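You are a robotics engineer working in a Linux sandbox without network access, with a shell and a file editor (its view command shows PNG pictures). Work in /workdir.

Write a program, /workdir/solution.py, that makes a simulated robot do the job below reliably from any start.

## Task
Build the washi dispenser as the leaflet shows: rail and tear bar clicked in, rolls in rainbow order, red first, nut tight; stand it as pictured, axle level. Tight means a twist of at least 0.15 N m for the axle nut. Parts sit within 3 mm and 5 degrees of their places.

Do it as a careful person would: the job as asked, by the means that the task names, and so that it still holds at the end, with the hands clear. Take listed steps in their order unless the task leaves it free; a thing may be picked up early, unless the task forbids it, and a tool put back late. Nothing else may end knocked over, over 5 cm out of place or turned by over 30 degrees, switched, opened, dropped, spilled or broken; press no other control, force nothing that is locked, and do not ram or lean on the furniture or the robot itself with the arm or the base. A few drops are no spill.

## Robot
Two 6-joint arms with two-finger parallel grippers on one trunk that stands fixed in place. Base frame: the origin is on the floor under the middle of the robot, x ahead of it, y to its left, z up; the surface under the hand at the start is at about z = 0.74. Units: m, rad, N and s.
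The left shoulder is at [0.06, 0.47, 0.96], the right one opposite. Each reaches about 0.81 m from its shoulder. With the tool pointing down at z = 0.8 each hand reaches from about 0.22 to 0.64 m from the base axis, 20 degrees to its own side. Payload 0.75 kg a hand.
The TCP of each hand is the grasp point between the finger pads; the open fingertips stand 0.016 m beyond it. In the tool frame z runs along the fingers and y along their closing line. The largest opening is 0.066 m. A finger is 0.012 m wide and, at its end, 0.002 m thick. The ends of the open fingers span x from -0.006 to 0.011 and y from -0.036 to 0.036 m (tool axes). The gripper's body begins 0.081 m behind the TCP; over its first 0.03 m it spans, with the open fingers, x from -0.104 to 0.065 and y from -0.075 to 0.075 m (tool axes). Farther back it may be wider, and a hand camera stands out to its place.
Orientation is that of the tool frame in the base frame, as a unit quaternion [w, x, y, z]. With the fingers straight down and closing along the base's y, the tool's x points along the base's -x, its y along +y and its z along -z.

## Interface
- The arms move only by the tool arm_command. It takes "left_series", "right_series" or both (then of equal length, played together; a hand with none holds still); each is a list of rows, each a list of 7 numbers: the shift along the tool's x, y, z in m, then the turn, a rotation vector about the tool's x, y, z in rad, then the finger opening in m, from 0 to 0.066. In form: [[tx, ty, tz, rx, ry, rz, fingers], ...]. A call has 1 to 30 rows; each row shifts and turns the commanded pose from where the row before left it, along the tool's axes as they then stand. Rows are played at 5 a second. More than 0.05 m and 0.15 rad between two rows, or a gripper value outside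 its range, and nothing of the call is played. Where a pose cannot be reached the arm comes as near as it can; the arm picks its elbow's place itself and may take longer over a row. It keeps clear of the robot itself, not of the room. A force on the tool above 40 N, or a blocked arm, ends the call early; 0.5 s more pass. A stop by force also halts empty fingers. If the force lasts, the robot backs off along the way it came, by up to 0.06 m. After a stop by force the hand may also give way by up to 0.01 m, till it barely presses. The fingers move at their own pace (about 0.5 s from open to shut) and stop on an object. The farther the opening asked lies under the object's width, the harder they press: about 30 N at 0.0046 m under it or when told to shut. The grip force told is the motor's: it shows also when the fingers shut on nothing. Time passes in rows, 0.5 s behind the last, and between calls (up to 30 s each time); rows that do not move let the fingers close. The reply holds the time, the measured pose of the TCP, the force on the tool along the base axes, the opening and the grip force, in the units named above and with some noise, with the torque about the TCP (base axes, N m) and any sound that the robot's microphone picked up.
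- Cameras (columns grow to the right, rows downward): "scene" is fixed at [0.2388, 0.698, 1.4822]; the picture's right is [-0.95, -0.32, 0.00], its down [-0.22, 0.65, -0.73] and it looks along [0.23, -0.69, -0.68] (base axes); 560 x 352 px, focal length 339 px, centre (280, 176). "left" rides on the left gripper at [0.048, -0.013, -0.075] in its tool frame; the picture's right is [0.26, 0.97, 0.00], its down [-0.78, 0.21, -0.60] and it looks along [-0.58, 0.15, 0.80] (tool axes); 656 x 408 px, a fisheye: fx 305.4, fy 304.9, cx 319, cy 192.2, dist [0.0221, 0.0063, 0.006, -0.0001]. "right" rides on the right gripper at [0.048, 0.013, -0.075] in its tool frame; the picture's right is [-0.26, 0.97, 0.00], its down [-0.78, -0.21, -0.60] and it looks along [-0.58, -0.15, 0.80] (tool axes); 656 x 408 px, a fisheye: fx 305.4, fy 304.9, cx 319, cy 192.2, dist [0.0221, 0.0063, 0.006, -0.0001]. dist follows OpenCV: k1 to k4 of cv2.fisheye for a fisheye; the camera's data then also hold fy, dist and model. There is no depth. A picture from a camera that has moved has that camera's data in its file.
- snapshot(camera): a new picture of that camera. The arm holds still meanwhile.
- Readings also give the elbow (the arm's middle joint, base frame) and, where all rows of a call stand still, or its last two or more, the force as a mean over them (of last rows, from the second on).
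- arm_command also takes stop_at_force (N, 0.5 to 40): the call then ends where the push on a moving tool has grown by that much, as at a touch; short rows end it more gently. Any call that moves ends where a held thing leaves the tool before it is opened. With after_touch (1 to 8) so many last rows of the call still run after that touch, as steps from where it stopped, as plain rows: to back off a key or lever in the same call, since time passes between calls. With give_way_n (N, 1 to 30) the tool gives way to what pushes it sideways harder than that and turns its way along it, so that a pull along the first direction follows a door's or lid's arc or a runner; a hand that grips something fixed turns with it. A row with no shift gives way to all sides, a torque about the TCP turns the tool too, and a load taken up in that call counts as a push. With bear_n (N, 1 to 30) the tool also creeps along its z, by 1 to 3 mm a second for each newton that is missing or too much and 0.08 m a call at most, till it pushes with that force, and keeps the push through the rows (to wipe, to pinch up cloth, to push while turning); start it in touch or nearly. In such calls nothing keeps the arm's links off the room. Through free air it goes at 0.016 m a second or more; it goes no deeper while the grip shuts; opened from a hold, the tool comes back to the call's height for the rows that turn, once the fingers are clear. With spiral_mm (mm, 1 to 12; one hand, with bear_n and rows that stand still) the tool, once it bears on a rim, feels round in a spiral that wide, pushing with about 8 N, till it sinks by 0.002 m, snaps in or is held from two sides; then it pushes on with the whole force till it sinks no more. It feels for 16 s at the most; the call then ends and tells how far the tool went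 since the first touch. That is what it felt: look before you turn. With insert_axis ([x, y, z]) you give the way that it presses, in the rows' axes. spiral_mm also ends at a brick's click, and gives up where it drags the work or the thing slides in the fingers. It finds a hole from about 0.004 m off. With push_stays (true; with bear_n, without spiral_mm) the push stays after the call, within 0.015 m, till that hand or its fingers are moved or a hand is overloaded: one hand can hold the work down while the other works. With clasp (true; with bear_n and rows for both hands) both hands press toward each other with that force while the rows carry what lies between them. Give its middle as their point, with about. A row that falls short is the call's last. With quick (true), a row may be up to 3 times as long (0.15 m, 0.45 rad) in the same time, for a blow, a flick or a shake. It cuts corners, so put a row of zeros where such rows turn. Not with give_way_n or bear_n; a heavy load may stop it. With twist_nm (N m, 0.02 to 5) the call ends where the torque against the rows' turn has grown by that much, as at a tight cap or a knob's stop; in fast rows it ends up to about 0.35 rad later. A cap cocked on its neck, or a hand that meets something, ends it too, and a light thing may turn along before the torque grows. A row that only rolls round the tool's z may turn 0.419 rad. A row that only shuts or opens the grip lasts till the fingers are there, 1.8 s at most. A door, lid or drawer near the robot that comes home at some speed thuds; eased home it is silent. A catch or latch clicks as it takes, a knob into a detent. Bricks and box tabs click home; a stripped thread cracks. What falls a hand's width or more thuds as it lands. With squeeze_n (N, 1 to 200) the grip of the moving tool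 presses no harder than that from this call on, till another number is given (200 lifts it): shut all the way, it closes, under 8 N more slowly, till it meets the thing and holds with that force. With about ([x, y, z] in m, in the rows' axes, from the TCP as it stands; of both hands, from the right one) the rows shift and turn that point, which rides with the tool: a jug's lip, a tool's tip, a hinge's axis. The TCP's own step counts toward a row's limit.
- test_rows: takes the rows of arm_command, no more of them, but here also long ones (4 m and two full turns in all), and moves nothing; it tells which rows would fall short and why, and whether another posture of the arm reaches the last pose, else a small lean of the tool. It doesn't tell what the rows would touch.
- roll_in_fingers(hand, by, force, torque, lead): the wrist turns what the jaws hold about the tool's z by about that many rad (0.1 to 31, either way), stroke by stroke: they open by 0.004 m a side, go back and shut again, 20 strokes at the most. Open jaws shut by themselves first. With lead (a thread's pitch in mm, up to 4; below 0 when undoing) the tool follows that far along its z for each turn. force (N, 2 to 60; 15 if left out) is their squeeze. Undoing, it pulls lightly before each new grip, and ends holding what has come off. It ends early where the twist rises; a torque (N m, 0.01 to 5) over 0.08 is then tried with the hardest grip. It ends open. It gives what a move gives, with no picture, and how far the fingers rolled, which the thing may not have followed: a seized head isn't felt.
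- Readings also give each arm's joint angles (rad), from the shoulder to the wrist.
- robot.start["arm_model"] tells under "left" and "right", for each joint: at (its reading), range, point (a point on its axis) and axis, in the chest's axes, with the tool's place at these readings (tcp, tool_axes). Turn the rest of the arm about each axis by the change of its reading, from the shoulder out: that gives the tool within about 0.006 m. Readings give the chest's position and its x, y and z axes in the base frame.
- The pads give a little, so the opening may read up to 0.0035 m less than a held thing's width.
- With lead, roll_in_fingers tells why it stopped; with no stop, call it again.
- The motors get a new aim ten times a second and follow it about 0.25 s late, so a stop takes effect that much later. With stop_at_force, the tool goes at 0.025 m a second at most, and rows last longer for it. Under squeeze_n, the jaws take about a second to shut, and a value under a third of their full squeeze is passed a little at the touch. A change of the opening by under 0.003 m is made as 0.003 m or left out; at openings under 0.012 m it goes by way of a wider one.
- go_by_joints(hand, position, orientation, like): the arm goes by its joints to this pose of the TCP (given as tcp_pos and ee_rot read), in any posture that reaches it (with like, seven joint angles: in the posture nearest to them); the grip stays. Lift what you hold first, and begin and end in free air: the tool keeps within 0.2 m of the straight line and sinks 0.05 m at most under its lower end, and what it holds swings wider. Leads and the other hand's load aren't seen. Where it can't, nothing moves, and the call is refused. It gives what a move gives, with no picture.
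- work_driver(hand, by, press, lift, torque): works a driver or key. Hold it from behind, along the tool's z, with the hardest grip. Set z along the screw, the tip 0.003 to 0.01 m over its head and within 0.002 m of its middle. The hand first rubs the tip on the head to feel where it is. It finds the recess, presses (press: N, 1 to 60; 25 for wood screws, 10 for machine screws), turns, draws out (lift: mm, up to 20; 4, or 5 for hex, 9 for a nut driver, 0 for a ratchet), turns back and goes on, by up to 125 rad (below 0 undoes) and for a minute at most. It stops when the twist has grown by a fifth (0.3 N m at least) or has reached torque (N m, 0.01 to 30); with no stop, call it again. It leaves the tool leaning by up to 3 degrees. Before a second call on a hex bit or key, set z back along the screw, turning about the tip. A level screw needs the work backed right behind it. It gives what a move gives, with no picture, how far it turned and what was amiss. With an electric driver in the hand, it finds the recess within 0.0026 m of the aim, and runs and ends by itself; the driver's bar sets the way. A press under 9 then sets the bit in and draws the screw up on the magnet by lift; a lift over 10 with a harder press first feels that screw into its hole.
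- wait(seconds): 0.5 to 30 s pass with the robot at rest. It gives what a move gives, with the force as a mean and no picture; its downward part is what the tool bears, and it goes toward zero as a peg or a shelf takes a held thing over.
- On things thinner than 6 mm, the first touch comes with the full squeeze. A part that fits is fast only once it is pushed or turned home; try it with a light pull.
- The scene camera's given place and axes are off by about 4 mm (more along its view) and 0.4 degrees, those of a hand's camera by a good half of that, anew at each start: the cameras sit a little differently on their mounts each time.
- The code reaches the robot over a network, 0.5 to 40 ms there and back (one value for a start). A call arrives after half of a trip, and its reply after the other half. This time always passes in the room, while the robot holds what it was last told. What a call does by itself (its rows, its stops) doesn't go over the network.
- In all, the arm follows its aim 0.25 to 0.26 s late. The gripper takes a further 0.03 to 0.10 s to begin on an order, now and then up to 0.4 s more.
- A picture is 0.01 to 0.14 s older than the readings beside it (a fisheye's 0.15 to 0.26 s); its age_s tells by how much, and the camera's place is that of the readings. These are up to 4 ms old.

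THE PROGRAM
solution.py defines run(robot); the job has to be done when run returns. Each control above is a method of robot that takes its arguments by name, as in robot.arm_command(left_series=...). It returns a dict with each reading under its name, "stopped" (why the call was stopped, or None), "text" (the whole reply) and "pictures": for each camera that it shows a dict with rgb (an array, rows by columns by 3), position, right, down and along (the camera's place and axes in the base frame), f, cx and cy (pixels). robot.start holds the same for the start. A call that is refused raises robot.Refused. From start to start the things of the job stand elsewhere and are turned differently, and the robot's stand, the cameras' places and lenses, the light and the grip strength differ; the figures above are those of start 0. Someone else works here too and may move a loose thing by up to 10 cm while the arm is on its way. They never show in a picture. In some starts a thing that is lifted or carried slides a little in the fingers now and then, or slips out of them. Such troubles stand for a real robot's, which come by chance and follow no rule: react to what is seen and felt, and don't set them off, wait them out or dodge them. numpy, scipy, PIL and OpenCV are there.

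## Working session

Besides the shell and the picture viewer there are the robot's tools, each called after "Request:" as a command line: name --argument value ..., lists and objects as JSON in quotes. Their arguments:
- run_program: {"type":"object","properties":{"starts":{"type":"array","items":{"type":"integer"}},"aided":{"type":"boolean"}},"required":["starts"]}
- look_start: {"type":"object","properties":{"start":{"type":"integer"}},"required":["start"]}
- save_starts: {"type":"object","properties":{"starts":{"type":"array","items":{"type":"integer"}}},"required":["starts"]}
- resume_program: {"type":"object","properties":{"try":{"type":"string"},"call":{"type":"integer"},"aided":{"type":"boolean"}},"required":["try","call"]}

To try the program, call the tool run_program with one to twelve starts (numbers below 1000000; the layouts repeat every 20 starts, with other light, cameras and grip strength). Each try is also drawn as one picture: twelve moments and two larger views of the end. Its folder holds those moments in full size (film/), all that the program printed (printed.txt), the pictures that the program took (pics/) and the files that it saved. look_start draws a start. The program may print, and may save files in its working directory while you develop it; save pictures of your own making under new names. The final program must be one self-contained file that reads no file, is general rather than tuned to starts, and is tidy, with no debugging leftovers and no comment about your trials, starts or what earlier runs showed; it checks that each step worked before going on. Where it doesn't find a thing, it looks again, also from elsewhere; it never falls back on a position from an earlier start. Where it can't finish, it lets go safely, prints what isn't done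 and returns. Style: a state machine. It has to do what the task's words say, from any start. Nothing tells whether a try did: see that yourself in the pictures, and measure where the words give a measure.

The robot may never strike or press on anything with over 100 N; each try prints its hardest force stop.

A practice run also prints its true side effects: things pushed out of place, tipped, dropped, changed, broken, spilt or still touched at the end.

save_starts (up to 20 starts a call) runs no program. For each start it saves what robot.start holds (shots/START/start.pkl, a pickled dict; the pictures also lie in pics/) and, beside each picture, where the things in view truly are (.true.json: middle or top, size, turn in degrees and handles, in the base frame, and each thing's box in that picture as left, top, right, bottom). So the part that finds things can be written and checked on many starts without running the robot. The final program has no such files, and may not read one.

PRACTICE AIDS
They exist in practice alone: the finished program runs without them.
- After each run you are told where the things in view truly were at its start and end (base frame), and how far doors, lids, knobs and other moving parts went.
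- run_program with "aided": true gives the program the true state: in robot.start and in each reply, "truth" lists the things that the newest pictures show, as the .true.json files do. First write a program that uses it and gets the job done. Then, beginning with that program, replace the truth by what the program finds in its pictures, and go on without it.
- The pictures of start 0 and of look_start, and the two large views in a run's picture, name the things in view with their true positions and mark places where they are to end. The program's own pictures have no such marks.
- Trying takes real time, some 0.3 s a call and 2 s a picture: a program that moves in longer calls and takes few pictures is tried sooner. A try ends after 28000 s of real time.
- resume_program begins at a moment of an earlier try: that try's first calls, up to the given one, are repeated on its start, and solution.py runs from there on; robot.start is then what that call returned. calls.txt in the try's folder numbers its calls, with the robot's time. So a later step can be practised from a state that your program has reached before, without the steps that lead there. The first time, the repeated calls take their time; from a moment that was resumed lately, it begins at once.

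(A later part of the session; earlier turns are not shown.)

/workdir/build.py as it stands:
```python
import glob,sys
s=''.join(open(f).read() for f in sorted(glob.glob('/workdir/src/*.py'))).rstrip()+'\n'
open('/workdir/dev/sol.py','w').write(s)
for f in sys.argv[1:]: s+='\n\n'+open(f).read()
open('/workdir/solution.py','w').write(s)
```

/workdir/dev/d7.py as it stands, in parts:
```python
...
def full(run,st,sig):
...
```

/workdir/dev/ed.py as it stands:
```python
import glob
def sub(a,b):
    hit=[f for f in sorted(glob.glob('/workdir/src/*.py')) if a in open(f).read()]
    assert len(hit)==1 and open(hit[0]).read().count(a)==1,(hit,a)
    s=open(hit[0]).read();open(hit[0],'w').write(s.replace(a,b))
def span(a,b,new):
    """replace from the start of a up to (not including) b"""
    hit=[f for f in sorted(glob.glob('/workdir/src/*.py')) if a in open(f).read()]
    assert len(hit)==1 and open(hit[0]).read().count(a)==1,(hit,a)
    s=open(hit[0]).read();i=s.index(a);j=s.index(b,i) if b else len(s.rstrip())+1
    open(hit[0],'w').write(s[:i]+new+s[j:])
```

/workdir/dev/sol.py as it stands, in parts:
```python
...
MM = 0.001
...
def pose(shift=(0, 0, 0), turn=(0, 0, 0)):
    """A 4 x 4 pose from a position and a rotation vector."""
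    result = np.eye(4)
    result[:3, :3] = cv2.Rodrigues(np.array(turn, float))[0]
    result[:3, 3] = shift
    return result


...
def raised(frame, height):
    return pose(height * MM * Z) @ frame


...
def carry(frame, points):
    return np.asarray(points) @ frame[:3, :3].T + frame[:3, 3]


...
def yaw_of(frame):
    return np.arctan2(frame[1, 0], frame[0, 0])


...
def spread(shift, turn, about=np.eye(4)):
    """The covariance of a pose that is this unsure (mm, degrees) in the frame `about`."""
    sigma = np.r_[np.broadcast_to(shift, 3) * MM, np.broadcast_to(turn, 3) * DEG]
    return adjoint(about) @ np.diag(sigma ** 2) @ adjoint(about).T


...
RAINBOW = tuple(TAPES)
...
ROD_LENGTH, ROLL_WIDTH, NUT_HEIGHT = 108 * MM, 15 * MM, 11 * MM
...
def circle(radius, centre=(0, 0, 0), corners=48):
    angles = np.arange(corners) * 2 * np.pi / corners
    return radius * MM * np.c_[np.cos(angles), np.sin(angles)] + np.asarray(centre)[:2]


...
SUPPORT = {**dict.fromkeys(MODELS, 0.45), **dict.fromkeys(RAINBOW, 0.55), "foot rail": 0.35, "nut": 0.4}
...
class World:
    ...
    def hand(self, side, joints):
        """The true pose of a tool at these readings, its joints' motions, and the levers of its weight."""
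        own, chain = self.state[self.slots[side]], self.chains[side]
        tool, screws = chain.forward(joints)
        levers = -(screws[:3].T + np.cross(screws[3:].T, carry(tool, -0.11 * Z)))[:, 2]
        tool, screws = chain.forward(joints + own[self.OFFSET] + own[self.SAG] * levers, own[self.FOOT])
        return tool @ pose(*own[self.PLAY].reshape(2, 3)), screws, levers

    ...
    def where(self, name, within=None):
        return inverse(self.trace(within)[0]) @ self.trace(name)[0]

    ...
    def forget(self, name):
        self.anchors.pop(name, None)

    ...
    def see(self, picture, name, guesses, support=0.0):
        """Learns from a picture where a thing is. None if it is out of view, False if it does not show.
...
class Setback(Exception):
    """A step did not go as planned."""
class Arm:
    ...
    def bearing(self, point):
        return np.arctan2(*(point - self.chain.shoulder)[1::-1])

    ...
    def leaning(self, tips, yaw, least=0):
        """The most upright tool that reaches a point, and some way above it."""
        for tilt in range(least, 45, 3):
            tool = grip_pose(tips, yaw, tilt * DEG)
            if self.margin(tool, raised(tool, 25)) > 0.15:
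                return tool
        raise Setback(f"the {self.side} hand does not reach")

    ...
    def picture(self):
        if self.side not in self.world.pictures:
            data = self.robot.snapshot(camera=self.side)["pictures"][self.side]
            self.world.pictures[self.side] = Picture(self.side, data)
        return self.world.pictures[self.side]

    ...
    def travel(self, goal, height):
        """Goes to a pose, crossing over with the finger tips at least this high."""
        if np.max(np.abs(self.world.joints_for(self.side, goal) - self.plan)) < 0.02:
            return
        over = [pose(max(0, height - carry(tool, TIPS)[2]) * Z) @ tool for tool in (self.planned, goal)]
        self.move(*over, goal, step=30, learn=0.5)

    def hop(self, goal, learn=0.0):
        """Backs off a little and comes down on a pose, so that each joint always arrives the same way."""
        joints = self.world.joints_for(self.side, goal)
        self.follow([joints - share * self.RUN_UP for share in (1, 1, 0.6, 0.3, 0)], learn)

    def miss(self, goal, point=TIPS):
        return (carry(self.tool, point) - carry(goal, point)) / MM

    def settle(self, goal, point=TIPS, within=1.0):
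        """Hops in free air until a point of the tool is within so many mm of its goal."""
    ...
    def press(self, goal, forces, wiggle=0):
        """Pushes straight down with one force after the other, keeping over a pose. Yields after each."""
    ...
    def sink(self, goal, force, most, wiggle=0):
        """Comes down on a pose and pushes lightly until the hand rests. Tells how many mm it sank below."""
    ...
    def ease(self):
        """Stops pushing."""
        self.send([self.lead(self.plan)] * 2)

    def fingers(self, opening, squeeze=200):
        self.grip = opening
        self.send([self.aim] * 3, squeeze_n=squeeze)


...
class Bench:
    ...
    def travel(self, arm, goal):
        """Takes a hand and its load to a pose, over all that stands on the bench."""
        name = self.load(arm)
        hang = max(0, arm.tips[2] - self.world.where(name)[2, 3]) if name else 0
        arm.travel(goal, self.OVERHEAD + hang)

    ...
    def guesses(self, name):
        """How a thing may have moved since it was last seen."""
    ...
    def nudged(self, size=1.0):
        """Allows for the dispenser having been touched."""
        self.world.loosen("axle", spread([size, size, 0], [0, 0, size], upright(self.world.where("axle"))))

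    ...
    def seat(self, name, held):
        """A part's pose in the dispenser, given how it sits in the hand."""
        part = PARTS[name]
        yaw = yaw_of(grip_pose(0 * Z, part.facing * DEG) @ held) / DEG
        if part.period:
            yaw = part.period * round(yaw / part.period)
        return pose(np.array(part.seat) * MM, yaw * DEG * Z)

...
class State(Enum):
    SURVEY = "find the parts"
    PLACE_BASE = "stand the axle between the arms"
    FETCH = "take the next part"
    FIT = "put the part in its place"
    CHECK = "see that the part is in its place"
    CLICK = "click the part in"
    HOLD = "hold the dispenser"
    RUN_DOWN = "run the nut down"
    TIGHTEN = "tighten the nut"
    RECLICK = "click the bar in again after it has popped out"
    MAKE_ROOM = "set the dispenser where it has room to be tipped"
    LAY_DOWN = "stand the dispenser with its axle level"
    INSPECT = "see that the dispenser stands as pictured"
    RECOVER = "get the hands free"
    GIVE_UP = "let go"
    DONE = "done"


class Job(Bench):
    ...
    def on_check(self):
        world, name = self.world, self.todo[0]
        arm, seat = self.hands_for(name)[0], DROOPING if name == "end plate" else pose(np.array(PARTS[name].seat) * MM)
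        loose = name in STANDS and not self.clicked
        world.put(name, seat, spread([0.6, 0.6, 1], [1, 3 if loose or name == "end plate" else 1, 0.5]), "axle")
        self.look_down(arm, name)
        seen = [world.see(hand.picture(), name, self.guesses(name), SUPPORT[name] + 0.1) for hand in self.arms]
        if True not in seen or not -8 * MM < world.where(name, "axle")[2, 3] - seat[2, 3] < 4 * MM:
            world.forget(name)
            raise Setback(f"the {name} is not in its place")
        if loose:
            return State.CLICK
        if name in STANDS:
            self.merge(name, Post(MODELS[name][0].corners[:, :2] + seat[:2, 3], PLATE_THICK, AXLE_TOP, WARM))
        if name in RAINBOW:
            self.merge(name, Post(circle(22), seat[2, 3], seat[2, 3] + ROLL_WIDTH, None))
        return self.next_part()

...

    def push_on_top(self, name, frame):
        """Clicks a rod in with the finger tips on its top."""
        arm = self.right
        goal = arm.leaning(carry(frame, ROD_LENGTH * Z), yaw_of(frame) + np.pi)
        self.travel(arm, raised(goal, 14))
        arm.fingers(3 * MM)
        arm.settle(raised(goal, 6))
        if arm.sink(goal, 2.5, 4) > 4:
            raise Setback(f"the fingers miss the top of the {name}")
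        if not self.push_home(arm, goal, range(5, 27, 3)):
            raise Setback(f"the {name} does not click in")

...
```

```bash
cd /workdir/dev; python3 - <<'E'
from ed import *
sub('''    CLICK = "click the part in"
''','''    CLICK = "click the part in"
    LEVEL = "press down a roll that hangs askew"
''')
span('''        seen = [world.see(hand.picture(), name, self.guesses(name), SUPPORT[name] + 0.1)''','''        if loose:
            return State.CLICK''','''        hanging = [(pose(90 * MM * Z), spread([1.5, 1.5, 3], [8, 10, 0]))] * (name in RAINBOW)
        seen = [world.see(hand.picture(), name, self.guesses(name) + hanging, SUPPORT[name] + 0.1) for hand in self.arms]
        above = world.where(name, "axle")[2, 3] - seat[2, 3]
        if hanging and True in seen and above > 3 * MM:
            self.state = State.LEVEL
            raise Setback(f"the {name} roll hangs on the axle")
        if True not in seen or not -8 * MM < above < 4 * MM:
            world.forget(name)
            raise Setback(f"the {name} is not in its place")
''')
span('''    def push_on_top(self, name, frame):''','''        if arm.sink(goal, 2.5, 4) > 4:''','''    def on_level(self):
        """Presses on the roll's high side until that gives way."""
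        arm = self.left
        rim = carry(self.world.where(self.todo[0]), np.c_[circle(20.5), np.full(48, ROLL_WIDTH)])
        top = rim[rim[:, 2].argmax()]
        goal = self.point_at(arm, top, arm.bearing(top))
        arm.hop(goal)
        for _ in arm.press(goal, (1.5, 3, 4.5, 6, 8)):
            if arm.miss(goal)[2] < -5:
                break
        arm.ease()
        return State.CHECK

    def point_at(self, arm, point, yaw):
        """Brings the finger tips, nearly shut, just over a point. Tells the pose at which they touch it."""
        goal = arm.leaning(point, yaw)
        arm.fingers(3 * MM)
        self.travel(arm, raised(goal, 14))
        arm.settle(raised(goal, 6))
        return goal

    def push_on_top(self, name, frame):
        """Clicks a rod in with the finger tips on its top."""
        arm = self.right
        goal = self.point_at(arm, carry(frame, ROD_LENGTH * Z), yaw_of(frame) + np.pi)
''')
E
cd ..; grep -h -A6 "STATE.*CHECK \['\(red\|orange\|yellow\|green\|blue\|purple\)" runs/04[456]_start*/log.txt | grep -E "see [0-9]+ [lr] (red|orange|yellow|green|blue|purple) " | python3 -c "
import sys,re,collections,numpy as np
R='red orange yellow green blue purple'.split();d=collections.defaultdict(list);c=collections.Counter()
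for l in sys.stdin:
    w=l.split();c[w[2],w[3],w[4]]+=1
    if w[4]=='True' and w[7]=='a':
        z=float(re.findall(r'\[([^]]*)\]',l)[0].split()[2]);d[w[2],w[3]].append(z-9-15*R.index(w[3]))
for k,v in d.items(): print(k,len(v),np.round([min(v),np.mean(v),max(v)],1))
print({k:v for k,v in c.items() if k[2]!='True'})
"; ls runs/048_start100/ck04*; cat > dev/opt.py <<'E'
MOST=3
RESUME='048:100:421'
STOP=lambda j: j.todo[:1]==['end plate']
def prepare(job): pass
E
python3 build.py dev/trace.py dev/opt.py
```

```text
('l', 'red') 34 [-0.6  0.2  0.5]
('r', 'red') 34 [-0.3 -0.1  0.1]
('l', 'orange') 34 [-0.2  0.2  0.8]
('r', 'orange') 34 [-0.4 -0.2  0. ]
('l', 'yellow') 33 [-0.1  0.2  0.7]
('r', 'yellow') 34 [-0.5 -0.3 -0.1]
('l', 'green') 34 [-5.8 -0.1  0.4]
('r', 'green') 34 [-0.6 -0.1  0.4]
('l', 'blue') 35 [-8.2 -0.3  0.8]
('r', 'blue') 33 [-0.4  0.1  0.4]
('l', 'purple') 33 [-0.7 -0.1  0.9]
('r', 'purple') 34 [-0.4  0.   0.6]
{('l', 'red', 'None'): 1, ('r', 'red', 'False'): 1, ('l', 'orange', 'False'): 4, ('r', 'orange', 'False'): 4, ('l', 'yellow', 'False'): 1, ('r', 'blue', 'False'): 2, ('l', 'purple', 'False'): 1}
runs/048_start100/ck0404.pkl
runs/048_start100/ck0421.pkl
runs/048_start100/ck0425.pkl
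```

```bash
cd /workdir; sed -i 's/True in seen and above > 3 \* MM/True in seen and above > 2.5 * MM/' src/50_job.py; python3 build.py dev/trace.py dev/opt.py; grep -n "above > " solution.py
```

```text
1478:        if hanging and True in seen and above > 2.5 * MM:
```

Request:
resume_program --try "048_start100" --call 421 --aided true

```text
start 100: the program ran to its end; ended at 583 s after 28 calls; force stops 0; side effects: none; picture: runs/049_start100/film.png
truly, at the start (base frame, m): dispenser axle middle [0.535, -0.073, 0.8], turned -170.0 degrees; red striped washi roll middle [0.493, 0.269, 0.753], turned 5.0 degrees; orange striped washi roll middle [0.427, 0.307, 0.753], turned -69.0 degrees; yellow striped washi roll middle [0.558, 0.22, 0.753], turned 90.0 degrees; green striped washi roll middle [0.618, 0.31, 0.753], turned 14.0 degrees; blue striped washi roll middle [0.481, 0.396, 0.753], turned -123.0 degrees; purple striped washi roll middle [0.427, 0.206, 0.753], turned 68.0 degrees; end plate middle [0.45, -0.227, 0.762], turned -90.0 degrees; tear bar middle [0.57, -0.311, 0.8], turned -90.0 degrees; foot rail middle [0.57, -0.213, 0.8], turned -90.0 degrees; axle nut middle [0.476, -0.334, 0.751], turned -134.0 degrees; dispenser parts tray middle [0.5, -0.263, 0.755], turned -90.0 degrees; tape tray middle [0.507, 0.298, 0.745], turned -90.0 degrees
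truly, at the end (base frame, m): dispenser axle middle [0.396, -0.014, 0.8], turned -54.0 degrees; red striped washi roll middle [0.409, -0.026, 0.756], turned -2.0 degrees; orange striped washi roll middle [0.408, -0.026, 0.771], turned -33.0 degrees; yellow striped washi roll middle [0.408, -0.026, 0.786], turned 82.0 degrees; green striped washi roll middle [0.408, -0.026, 0.801], turned -10.0 degrees; blue striped washi roll middle [0.408, -0.026, 0.816], turned -100.0 degrees; purple striped washi roll middle [0.408, -0.026, 0.831], turned 92.0 degrees; end plate middle [0.449, -0.226, 0.762], turned -90.0 degrees; tear bar middle [0.38, 0.018, 0.796], turned -54.0 degrees; foot rail middle [0.37, -0.006, 0.796], turned -103.0 degrees; axle nut middle [0.475, -0.333, 0.751], turned -134.0 degrees; dispenser parts tray middle [0.499, -0.262, 0.755], turned -90.0 degrees; tape tray middle [0.507, 0.298, 0.745], turned -90.0 degrees; dispenser leaflet middle [0.809, -0.021, 0.873], turned -93.0 degrees
halt
```

Request:
resume_program --try "047_start100" --call 374 --aided true

```text
start 100: the program ran to its end; ended at 546 s after 32 calls; force stops 0; side effects: none; picture: runs/050_start100/film.png
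truly, at the start (base frame, m): dispenser axle middle [0.535, -0.073, 0.8], turned -170.0 degrees; red striped washi roll middle [0.493, 0.269, 0.753], turned 5.0 degrees; orange striped washi roll middle [0.427, 0.307, 0.753], turned -69.0 degrees; yellow striped washi roll middle [0.558, 0.22, 0.753], turned 90.0 degrees; green striped washi roll middle [0.618, 0.31, 0.753], turned 14.0 degrees; blue striped washi roll middle [0.481, 0.396, 0.753], turned -123.0 degrees; purple striped washi roll middle [0.427, 0.206, 0.753], turned 68.0 degrees; end plate middle [0.45, -0.227, 0.762], turned -90.0 degrees; tear bar middle [0.57, -0.311, 0.8], turned -90.0 degrees; foot rail middle [0.57, -0.213, 0.8], turned -90.0 degrees; axle nut middle [0.476, -0.334, 0.751], turned -134.0 degrees; dispenser parts tray middle [0.5, -0.263, 0.755], turned -90.0 degrees; tape tray middle [0.507, 0.298, 0.745], turned -90.0 degrees
truly, at the end (base frame, m): dispenser axle middle [0.398, -0.017, 0.8], turned -52.0 degrees; red striped washi roll middle [0.41, -0.028, 0.756], turned -1.0 degrees; orange striped washi roll middle [0.41, -0.027, 0.771], turned -80.0 degrees; yellow striped washi roll middle [0.41, -0.027, 0.786], turned 84.0 degrees; green striped washi roll middle [0.411, -0.027, 0.801], turned -7.0 degrees; blue striped washi roll middle [0.41, -0.028, 0.816], turned -100.0 degrees; purple striped washi roll middle [0.411, -0.028, 0.831], turned 94.0 degrees; end plate middle [0.449, -0.226, 0.762], turned -90.0 degrees; tear bar middle [0.381, 0.015, 0.796], turned -55.0 degrees; foot rail middle [0.372, -0.01, 0.796], turned -124.0 degrees; axle nut middle [0.475, -0.333, 0.751], turned -134.0 degrees; dispenser parts tray middle [0.499, -0.262, 0.755],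 turned -90.0 degrees; tape tray middle [0.507, 0.298, 0.745], turned -90.0 degrees; dispenser leaflet middle [0.809, -0.021, 0.873], turned -93.0 degrees
halt
```

```bash
cd /workdir; for r in 049 050; do grep -v final runs/${r}_start100/log.txt | cut -c1-160; cat runs/${r}_start100/calls.txt | tail -16 | tr '\n' '|'; echo; done
```

```text
resumed 421 0.0003650281539873959
STATE #421 CHECK ['purple'] clock 545 real 0 cpu 1
  see 424 r axle True 175/0.74/1.9 g0  [410.6 -29.  739.9][  0.   -0.1 -54.4] [0.399, -0.018] yaw -54.0 tilt 0 z [0.74, 0.861]
  see 425 l axle True 194/0.59/2.1 g0  [410.8 -29.5 739.9][  0.   -0.1 -54.2] [0.399, -0.018] yaw -54.0 tilt 0 z [0.74, 0.861]
  see 425 l purple True 70/0.95/1.2 g2 a [ 0.1  0.7 89.5][  3.7 -10.5  -0. ] [0.41, -0.029] yaw 92.0 tilt 12 z [0.822, 0.849]
  see 425 r purple True 59/0.81/1.1 g0 a [ 0.4  0.9 88.9][  4.6 -11.    0.1] [0.41, -0.029] yaw 92.0 tilt 12 z [0.822, 0.849]
SETBACK #425 the purple roll hangs on the axle [] @ on_check
STATE #425 RECOVER ['purple'] clock 548 real 7 cpu 1
STATE #430 LEVEL ['purple'] clock 556 real 13 cpu 1
  settle 437 l [-0.9  1.6  2.8] -> [-1.  -0.5 -0.8] 5
   TRUTH moved #443 axle [0.399, -0.018, 0.8] -54.0 -> [0.396, -0.015] yaw -54.0 tilt 0 z [0.74, 0.861]
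STATE #444 CHECK ['purple'] clock 578 real 45 cpu 2
  see 448 r axle True 175/0.78/3.4 g0  [409.3 -27.  739.9][  0.   -0.1 -54. ] [0.396, -0.014] yaw -54.0 tilt 0 z [0.74, 0.861]
  see 449 l axle True 193/0.74/2.2 g0  [409.1 -26.2 739.9][  0.1  -0.1 -53.9] [0.396, -0.014] yaw -54.0 tilt 0 z [0.74, 0.861]
  see 449 l purple True 55/0.93/1.0 g0 a [-0.4  0.4 84. ][-0.  -0.2 -0. ] [0.408, -0.026] yaw 92.0 tilt 0 z [0.824, 0.839]
  see 449 r purple True 47/0.92/0.9 g0 a [-0.3  0.5 83.9][ 0.3 -0.   0. ] [0.408, -0.026] yaw 92.0 tilt 0 z [0.824, 0.839]
STATE #449 PLACE_BASE ['end plate'] clock 583 real 57 cpu 2
END #449 ['end plate', 'nut'] setbacks 1 clock 583 real 57
434 564.0 s arm_command|435 565.8 s arm_command|436 567.5 s arm_command|437 569.2 s arm_command|438 571.0 s arm_command|439 572.1 s arm_command|440 573.2 s arm_command|441 574.3 s arm_command|442 575.5 s arm_command|443 576.6 s arm_command|444 577.5 s arm_command|445 579.3 s arm_command|446 580.8 s arm_command|447 582.9 s arm_command|448 583.0 s snapshot|449 583.0 s snapshot|
resumed 421 0.003044538934669773
STATE #421 CHECK ['purple'] clock 502 real 0 cpu 1
  see 424 r axle True 174/0.72/3.0 g0  [410.5 -29.3 739.9][  0.   -0.1 -53. ] [0.399, -0.018] yaw -52.0 tilt 0 z [0.74, 0.861]
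  see 425 l axle True 194/0.65/1.9 g0  [410.8 -28.3 739.9][  0.   -0.1 -52.5] [0.399, -0.018] yaw -52.0 tilt 0 z [0.74, 0.861]
  see 425 l purple True 75/0.95/1.7 g2 a [ 1.   0.4 91.5][  4.9 -14.2   0. ] [0.41, -0.028] yaw 95.0 tilt 16 z [0.823, 0.854]
  see 425 r purple True 57/0.93/1.5 g0 a [ 0.7  0.4 91.6][  5.3 -14.1   0.1] [0.41, -0.028] yaw 95.0 tilt 16 z [0.823, 0.854]
SETBACK #425 the purple roll hangs on the axle [] @ on_check
STATE #425 RECOVER ['purple'] clock 505 real 8 cpu 1
STATE #430 LEVEL ['purple'] clock 512 real 14 cpu 1
  settle 441 l [-1.3  7.1  5.1] -> [ 0.1 -0.3 -0.1] 9
STATE #448 CHECK ['purple'] clock 541 real 54 cpu 2
  see 452 r axle True 175/0.77/0.8 g0  [411.1 -27.7 739.9][  0.   -0.1 -52. ] [0.398, -0.017] yaw -52.0 tilt 0 z [0.74, 0.861]
  see 453 l axle True 193/0.58/1.6 g0  [411.3 -27.6 739.9][  0.   -0.1 -52. ] [0.398, -0.017] yaw -52.0 tilt 0 z [0.74, 0.861]
  see 453 l purple True 56/0.93/0.7 g0 a [-0.3  0.2 84. ][-0.  -0.1 -0. ] [0.411, -0.028] yaw 94.0 tilt 0 z [0.824, 0.839]
  see 453 r purple True 47/0.92/1.3 g0 a [-0.1  0.4 84. ][0.4 0.1 0. ] [0.411, -0.028] yaw 94.0 tilt 0 z [0.824, 0.839]
STATE #453 PLACE_BASE ['end plate'] clock 546 real 65 cpu 2
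END #453 ['end plate', 'nut'] setbacks 1 clock 546 real 65
391 527.5 s arm_command|392 529.2 s arm_command|393 530.9 s arm_command|394 532.7 s arm_command|395 534.4 s arm_command|396 535.5 s arm_command|397 536.7 s arm_command|398 537.8 s arm_command|399 538.9 s arm_command|400 540.0 s arm_command|401 541.0 s arm_command|402 542.7 s arm_command|403 544.2 s arm_command|404 546.4 s arm_command|405 546.4 s snapshot|406 546.5 s snapshot|
```

```bash
cd /workdir; cd dev; python3 - <<'E'
from ed import *
sub('''        for _ in arm.press(goal, (1.5, 3, 4.5, 6, 8)):
            if arm.miss(goal)[2] < -5:
                break
        arm.ease()
''','''        for _ in arm.press(goal, (1.5, 3, 4.5, 6, 8, 10, 12)):
            if arm.miss(goal)[2] < -4.5:
                break
        arm.ease()
        self.nudged(3)
''')
E
cd ..; grep -H "left the tool\|thud" runs/03[0-9]_start*/log.txt runs/04[0-8]_start*/log.txt | grep TEXT | while IFS= read -r l; do f=${l%%:*}; n=$(echo "$l" | grep -o '#[0-9]*' | head -1); st=$(awk -v n="$n " '/^STATE/{s=$3" "$4" "$5} index($0,"   "n"TEXT"){print s; exit}' $f); case "$st" in TIGHTEN*|RUN_DOWN*) ;; *) echo "$(echo $f | cut -d/ -f2) $n $st $(echo "$l" | grep -o 'left the tool\|thud' | tr '\n' ' ')";; esac; done | grep "left the" | cut -c1-90; grep -h SETBACK runs/04[3-8]_start*/log.txt | sed 's/#[0-9]* //; s/\[.*\] @/@/' | sort | uniq -c | sort -rn | cut -c1-150
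```

```text
031_start11 #642 LAY_DOWN [] clock left the tool left the tool 
031_start13 #462 FETCH ['nut'] clock left the tool left the tool 
031_start3 #56 PLACE_BASE ['foot rail'] left the tool left the tool 
032_start5 #244 FIT ['orange'] clock left the tool 
034_start16 #69 PLACE_BASE ['foot rail'] left the tool 
035_start14 #641 LAY_DOWN [] clock left the tool 
035_start15 #472 RECOVER ['nut'] clock left the tool 
046_start46 #428 FETCH ['nut'] clock left the tool 
046_start46 #449 FIT ['nut'] clock left the tool 
046_start53 #45 PLACE_BASE ['foot rail'] left the tool 
046_start53 #729 LAY_DOWN [] clock left the tool 
      6 SETBACK the right hand was stopped: out of reach @ check < send < ease < on_recover
      5 SETBACK the left hand was stopped: out of reach @ check < send < follow < move < draw_back < on_reclick
      5 SETBACK the foot rail does not show in the hand @ take_aim < thread < on_fit
      4 SETBACK the orange is not in its place @ on_check
      4 SETBACK the left hand has not got the end plate @ grip_nut < turn_nut < on_run_down
      3 SETBACK the orange is nowhere to be seen @ find < fetch < on_fetch
      3 SETBACK the left hand was stopped: out of reach @ check < send < follow < hop < settle < draw_back < on_reclick
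      2 SETBACK the right hand was stopped: out of reach @ check < send < follow < move < draw_back < on_reclick
      1 SETBACK the right hand was stopped: stopped in row 8 (righ @ check < send < follow < move < on_lay_down
      1 SETBACK the right hand was stopped: stopped in row 5 (righ @ check < send < follow < move < fetch < shift < on_place_base
      1 SETBACK the right hand was stopped: stopped in row 5 (righ @ check < send < follow < move < fetch < on_fetch
      1 SETBACK the right hand was stopped: stopped in row 4 (righ @ check < send < follow < move < travel < travel < thread < on_fit
      1 SETBACK the purple is not in its place @ on_check
      1 SETBACK the nut is not in its place @ on_check
      1 SETBACK the nut does not show on the axle @ grip_nut < turn_nut < on_run_down
      1 SETBACK the nut does not get down to the end plate @ on_run_down
      1 SETBACK the foot rail is nowhere to be seen @ find < on_survey
      1 SETBACK the foot rail is nowhere to be seen @ find < fetch < on_fetch
      1 SETBACK the foot rail is not in its place @ on_check
      1 SETBACK the dispenser has moved @ look_down < on_hold
      1 SETBACK the blue is nowhere to be seen @ find < fetch < on_fetch
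      1 SETBACK the blue is not in its place @ on_check
      1 SETBACK the axle is not level @ on_inspect
```

```bash
cd /workdir; echo "MOST=6" > dev/opt.py; python3 build.py; python3 -m pyflakes solution.py 2>/dev/null; awk '{ if (length>m) m=length } END {print m}' solution.py; cd dev; timeout 300 python3 dry.py 0 2>&1 | tail -2 | cut -c1-200; timeout 200 python3 fuzz.py 5 120 2>&1 | tail -8 | cut -c1-200; cd ..; md5sum solution.py; sed -n '/def on_check/,/def on_hold/p' solution.py
```

```text
126
0 [ 0.41 -0.03] 295 2203 15s ax12 fo12 te20 re16 or16 ye16 gr16 bl16 pu16 en0 nu4 di36 j5 -1.06 TIGHTEN low 0.05 HOLD j3 0.62 FETCH:end j6 0.3 RUN_DOWN j4 2.11 LAY_DOWN -dq -0.37 FETCH:end gap 0.01 TI
[('ok', 10), ('gave up', 6)]
88cec87c28d9a6d401d7baee0b9e5470  solution.py
    def on_check(self):
        world, name = self.world, self.todo[0]
        arm, seat = self.hands_for(name)[0], DROOPING if name == "end plate" else pose(np.array(PARTS[name].seat) * MM)
        loose = name in STANDS and not self.clicked
        world.put(name, seat, spread([0.6, 0.6, 1], [1, 3 if loose or name == "end plate" else 1, 0.5]), "axle")
        self.look_down(arm, name)
        hanging = [(pose(90 * MM * Z), spread([1.5, 1.5, 3], [8, 10, 0]))] * (name in RAINBOW)
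        seen = [world.see(hand.picture(), name, self.guesses(name) + hanging, SUPPORT[name] + 0.1) for hand in self.arms]
        above = world.where(name, "axle")[2, 3] - seat[2, 3]
        if hanging and True in seen and above > 2.5 * MM:
            self.state = State.LEVEL
            raise Setback(f"the {name} roll hangs on the axle")
        if True not in seen or not -8 * MM < above < 4 * MM:
            world.forget(name)
            raise Setback(f"the {name} is not in its place")
        if loose:
            return State.CLICK
        if name in STANDS:
            self.merge(name, Post(MODELS[name][0].corners[:, :2] + seat[:2, 3], PLATE_THICK, AXLE_TOP, WARM))
        if name in RAINBOW:
            self.merge(name, Post(circle(22), seat[2, 3], seat[2, 3] + ROLL_WIDTH, None))
        return self.next_part()

    def merge(self, name, *shapes):
        """From now on a part counts as a piece of the dispenser."""
        self.world.models["axle"] = [*self.world.models["axle"], *shapes]
        self.world.forget(name)

    def on_click(self):
        self.push_on_top(self.todo[0], self.world.where(self.todo[0]))
        self.clicked = True
        return State.CHECK

    def on_level(self):
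        """Presses on the roll's high side until that gives way."""
        arm = self.left
        rim = carry(self.world.where(self.todo[0]), np.c_[circle(20.5), np.full(48, ROLL_WIDTH)])
        top = rim[rim[:, 2].argmax()]
        goal = self.point_at(arm, top, arm.bearing(top))
        arm.hop(goal)
        for _ in arm.press(goal, (1.5, 3, 4.5, 6, 8, 10, 12)):
            if arm.miss(goal)[2] < -4.5:
                break
        arm.ease()
        self.nudged(3)
        return State.CHECK

    def point_at(self, arm, point, yaw):
        """Brings the finger tips, nearly shut, just over a point. Tells the pose at which they touch it."""
        goal = arm.leaning(point, yaw)
        arm.fingers(3 * MM)
        self.travel(arm, raised(goal, 14))
        arm.settle(raised(goal, 6))
        return goal

    def push_on_top(self, name, frame):
        """Clicks a rod in with the finger tips on its top."""
        arm = self.right
        goal = self.point_at(arm, carry(frame, ROD_LENGTH * Z), yaw_of(frame) + np.pi)
        if arm.sink(goal, 2.5, 4) > 4:
            raise Setback(f"the fingers miss the top of the {name}")
        if not self.push_home(arm, goal, range(5, 27, 3)):
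            raise Setback(f"the {name} does not click in")

    def on_hold(self):
```

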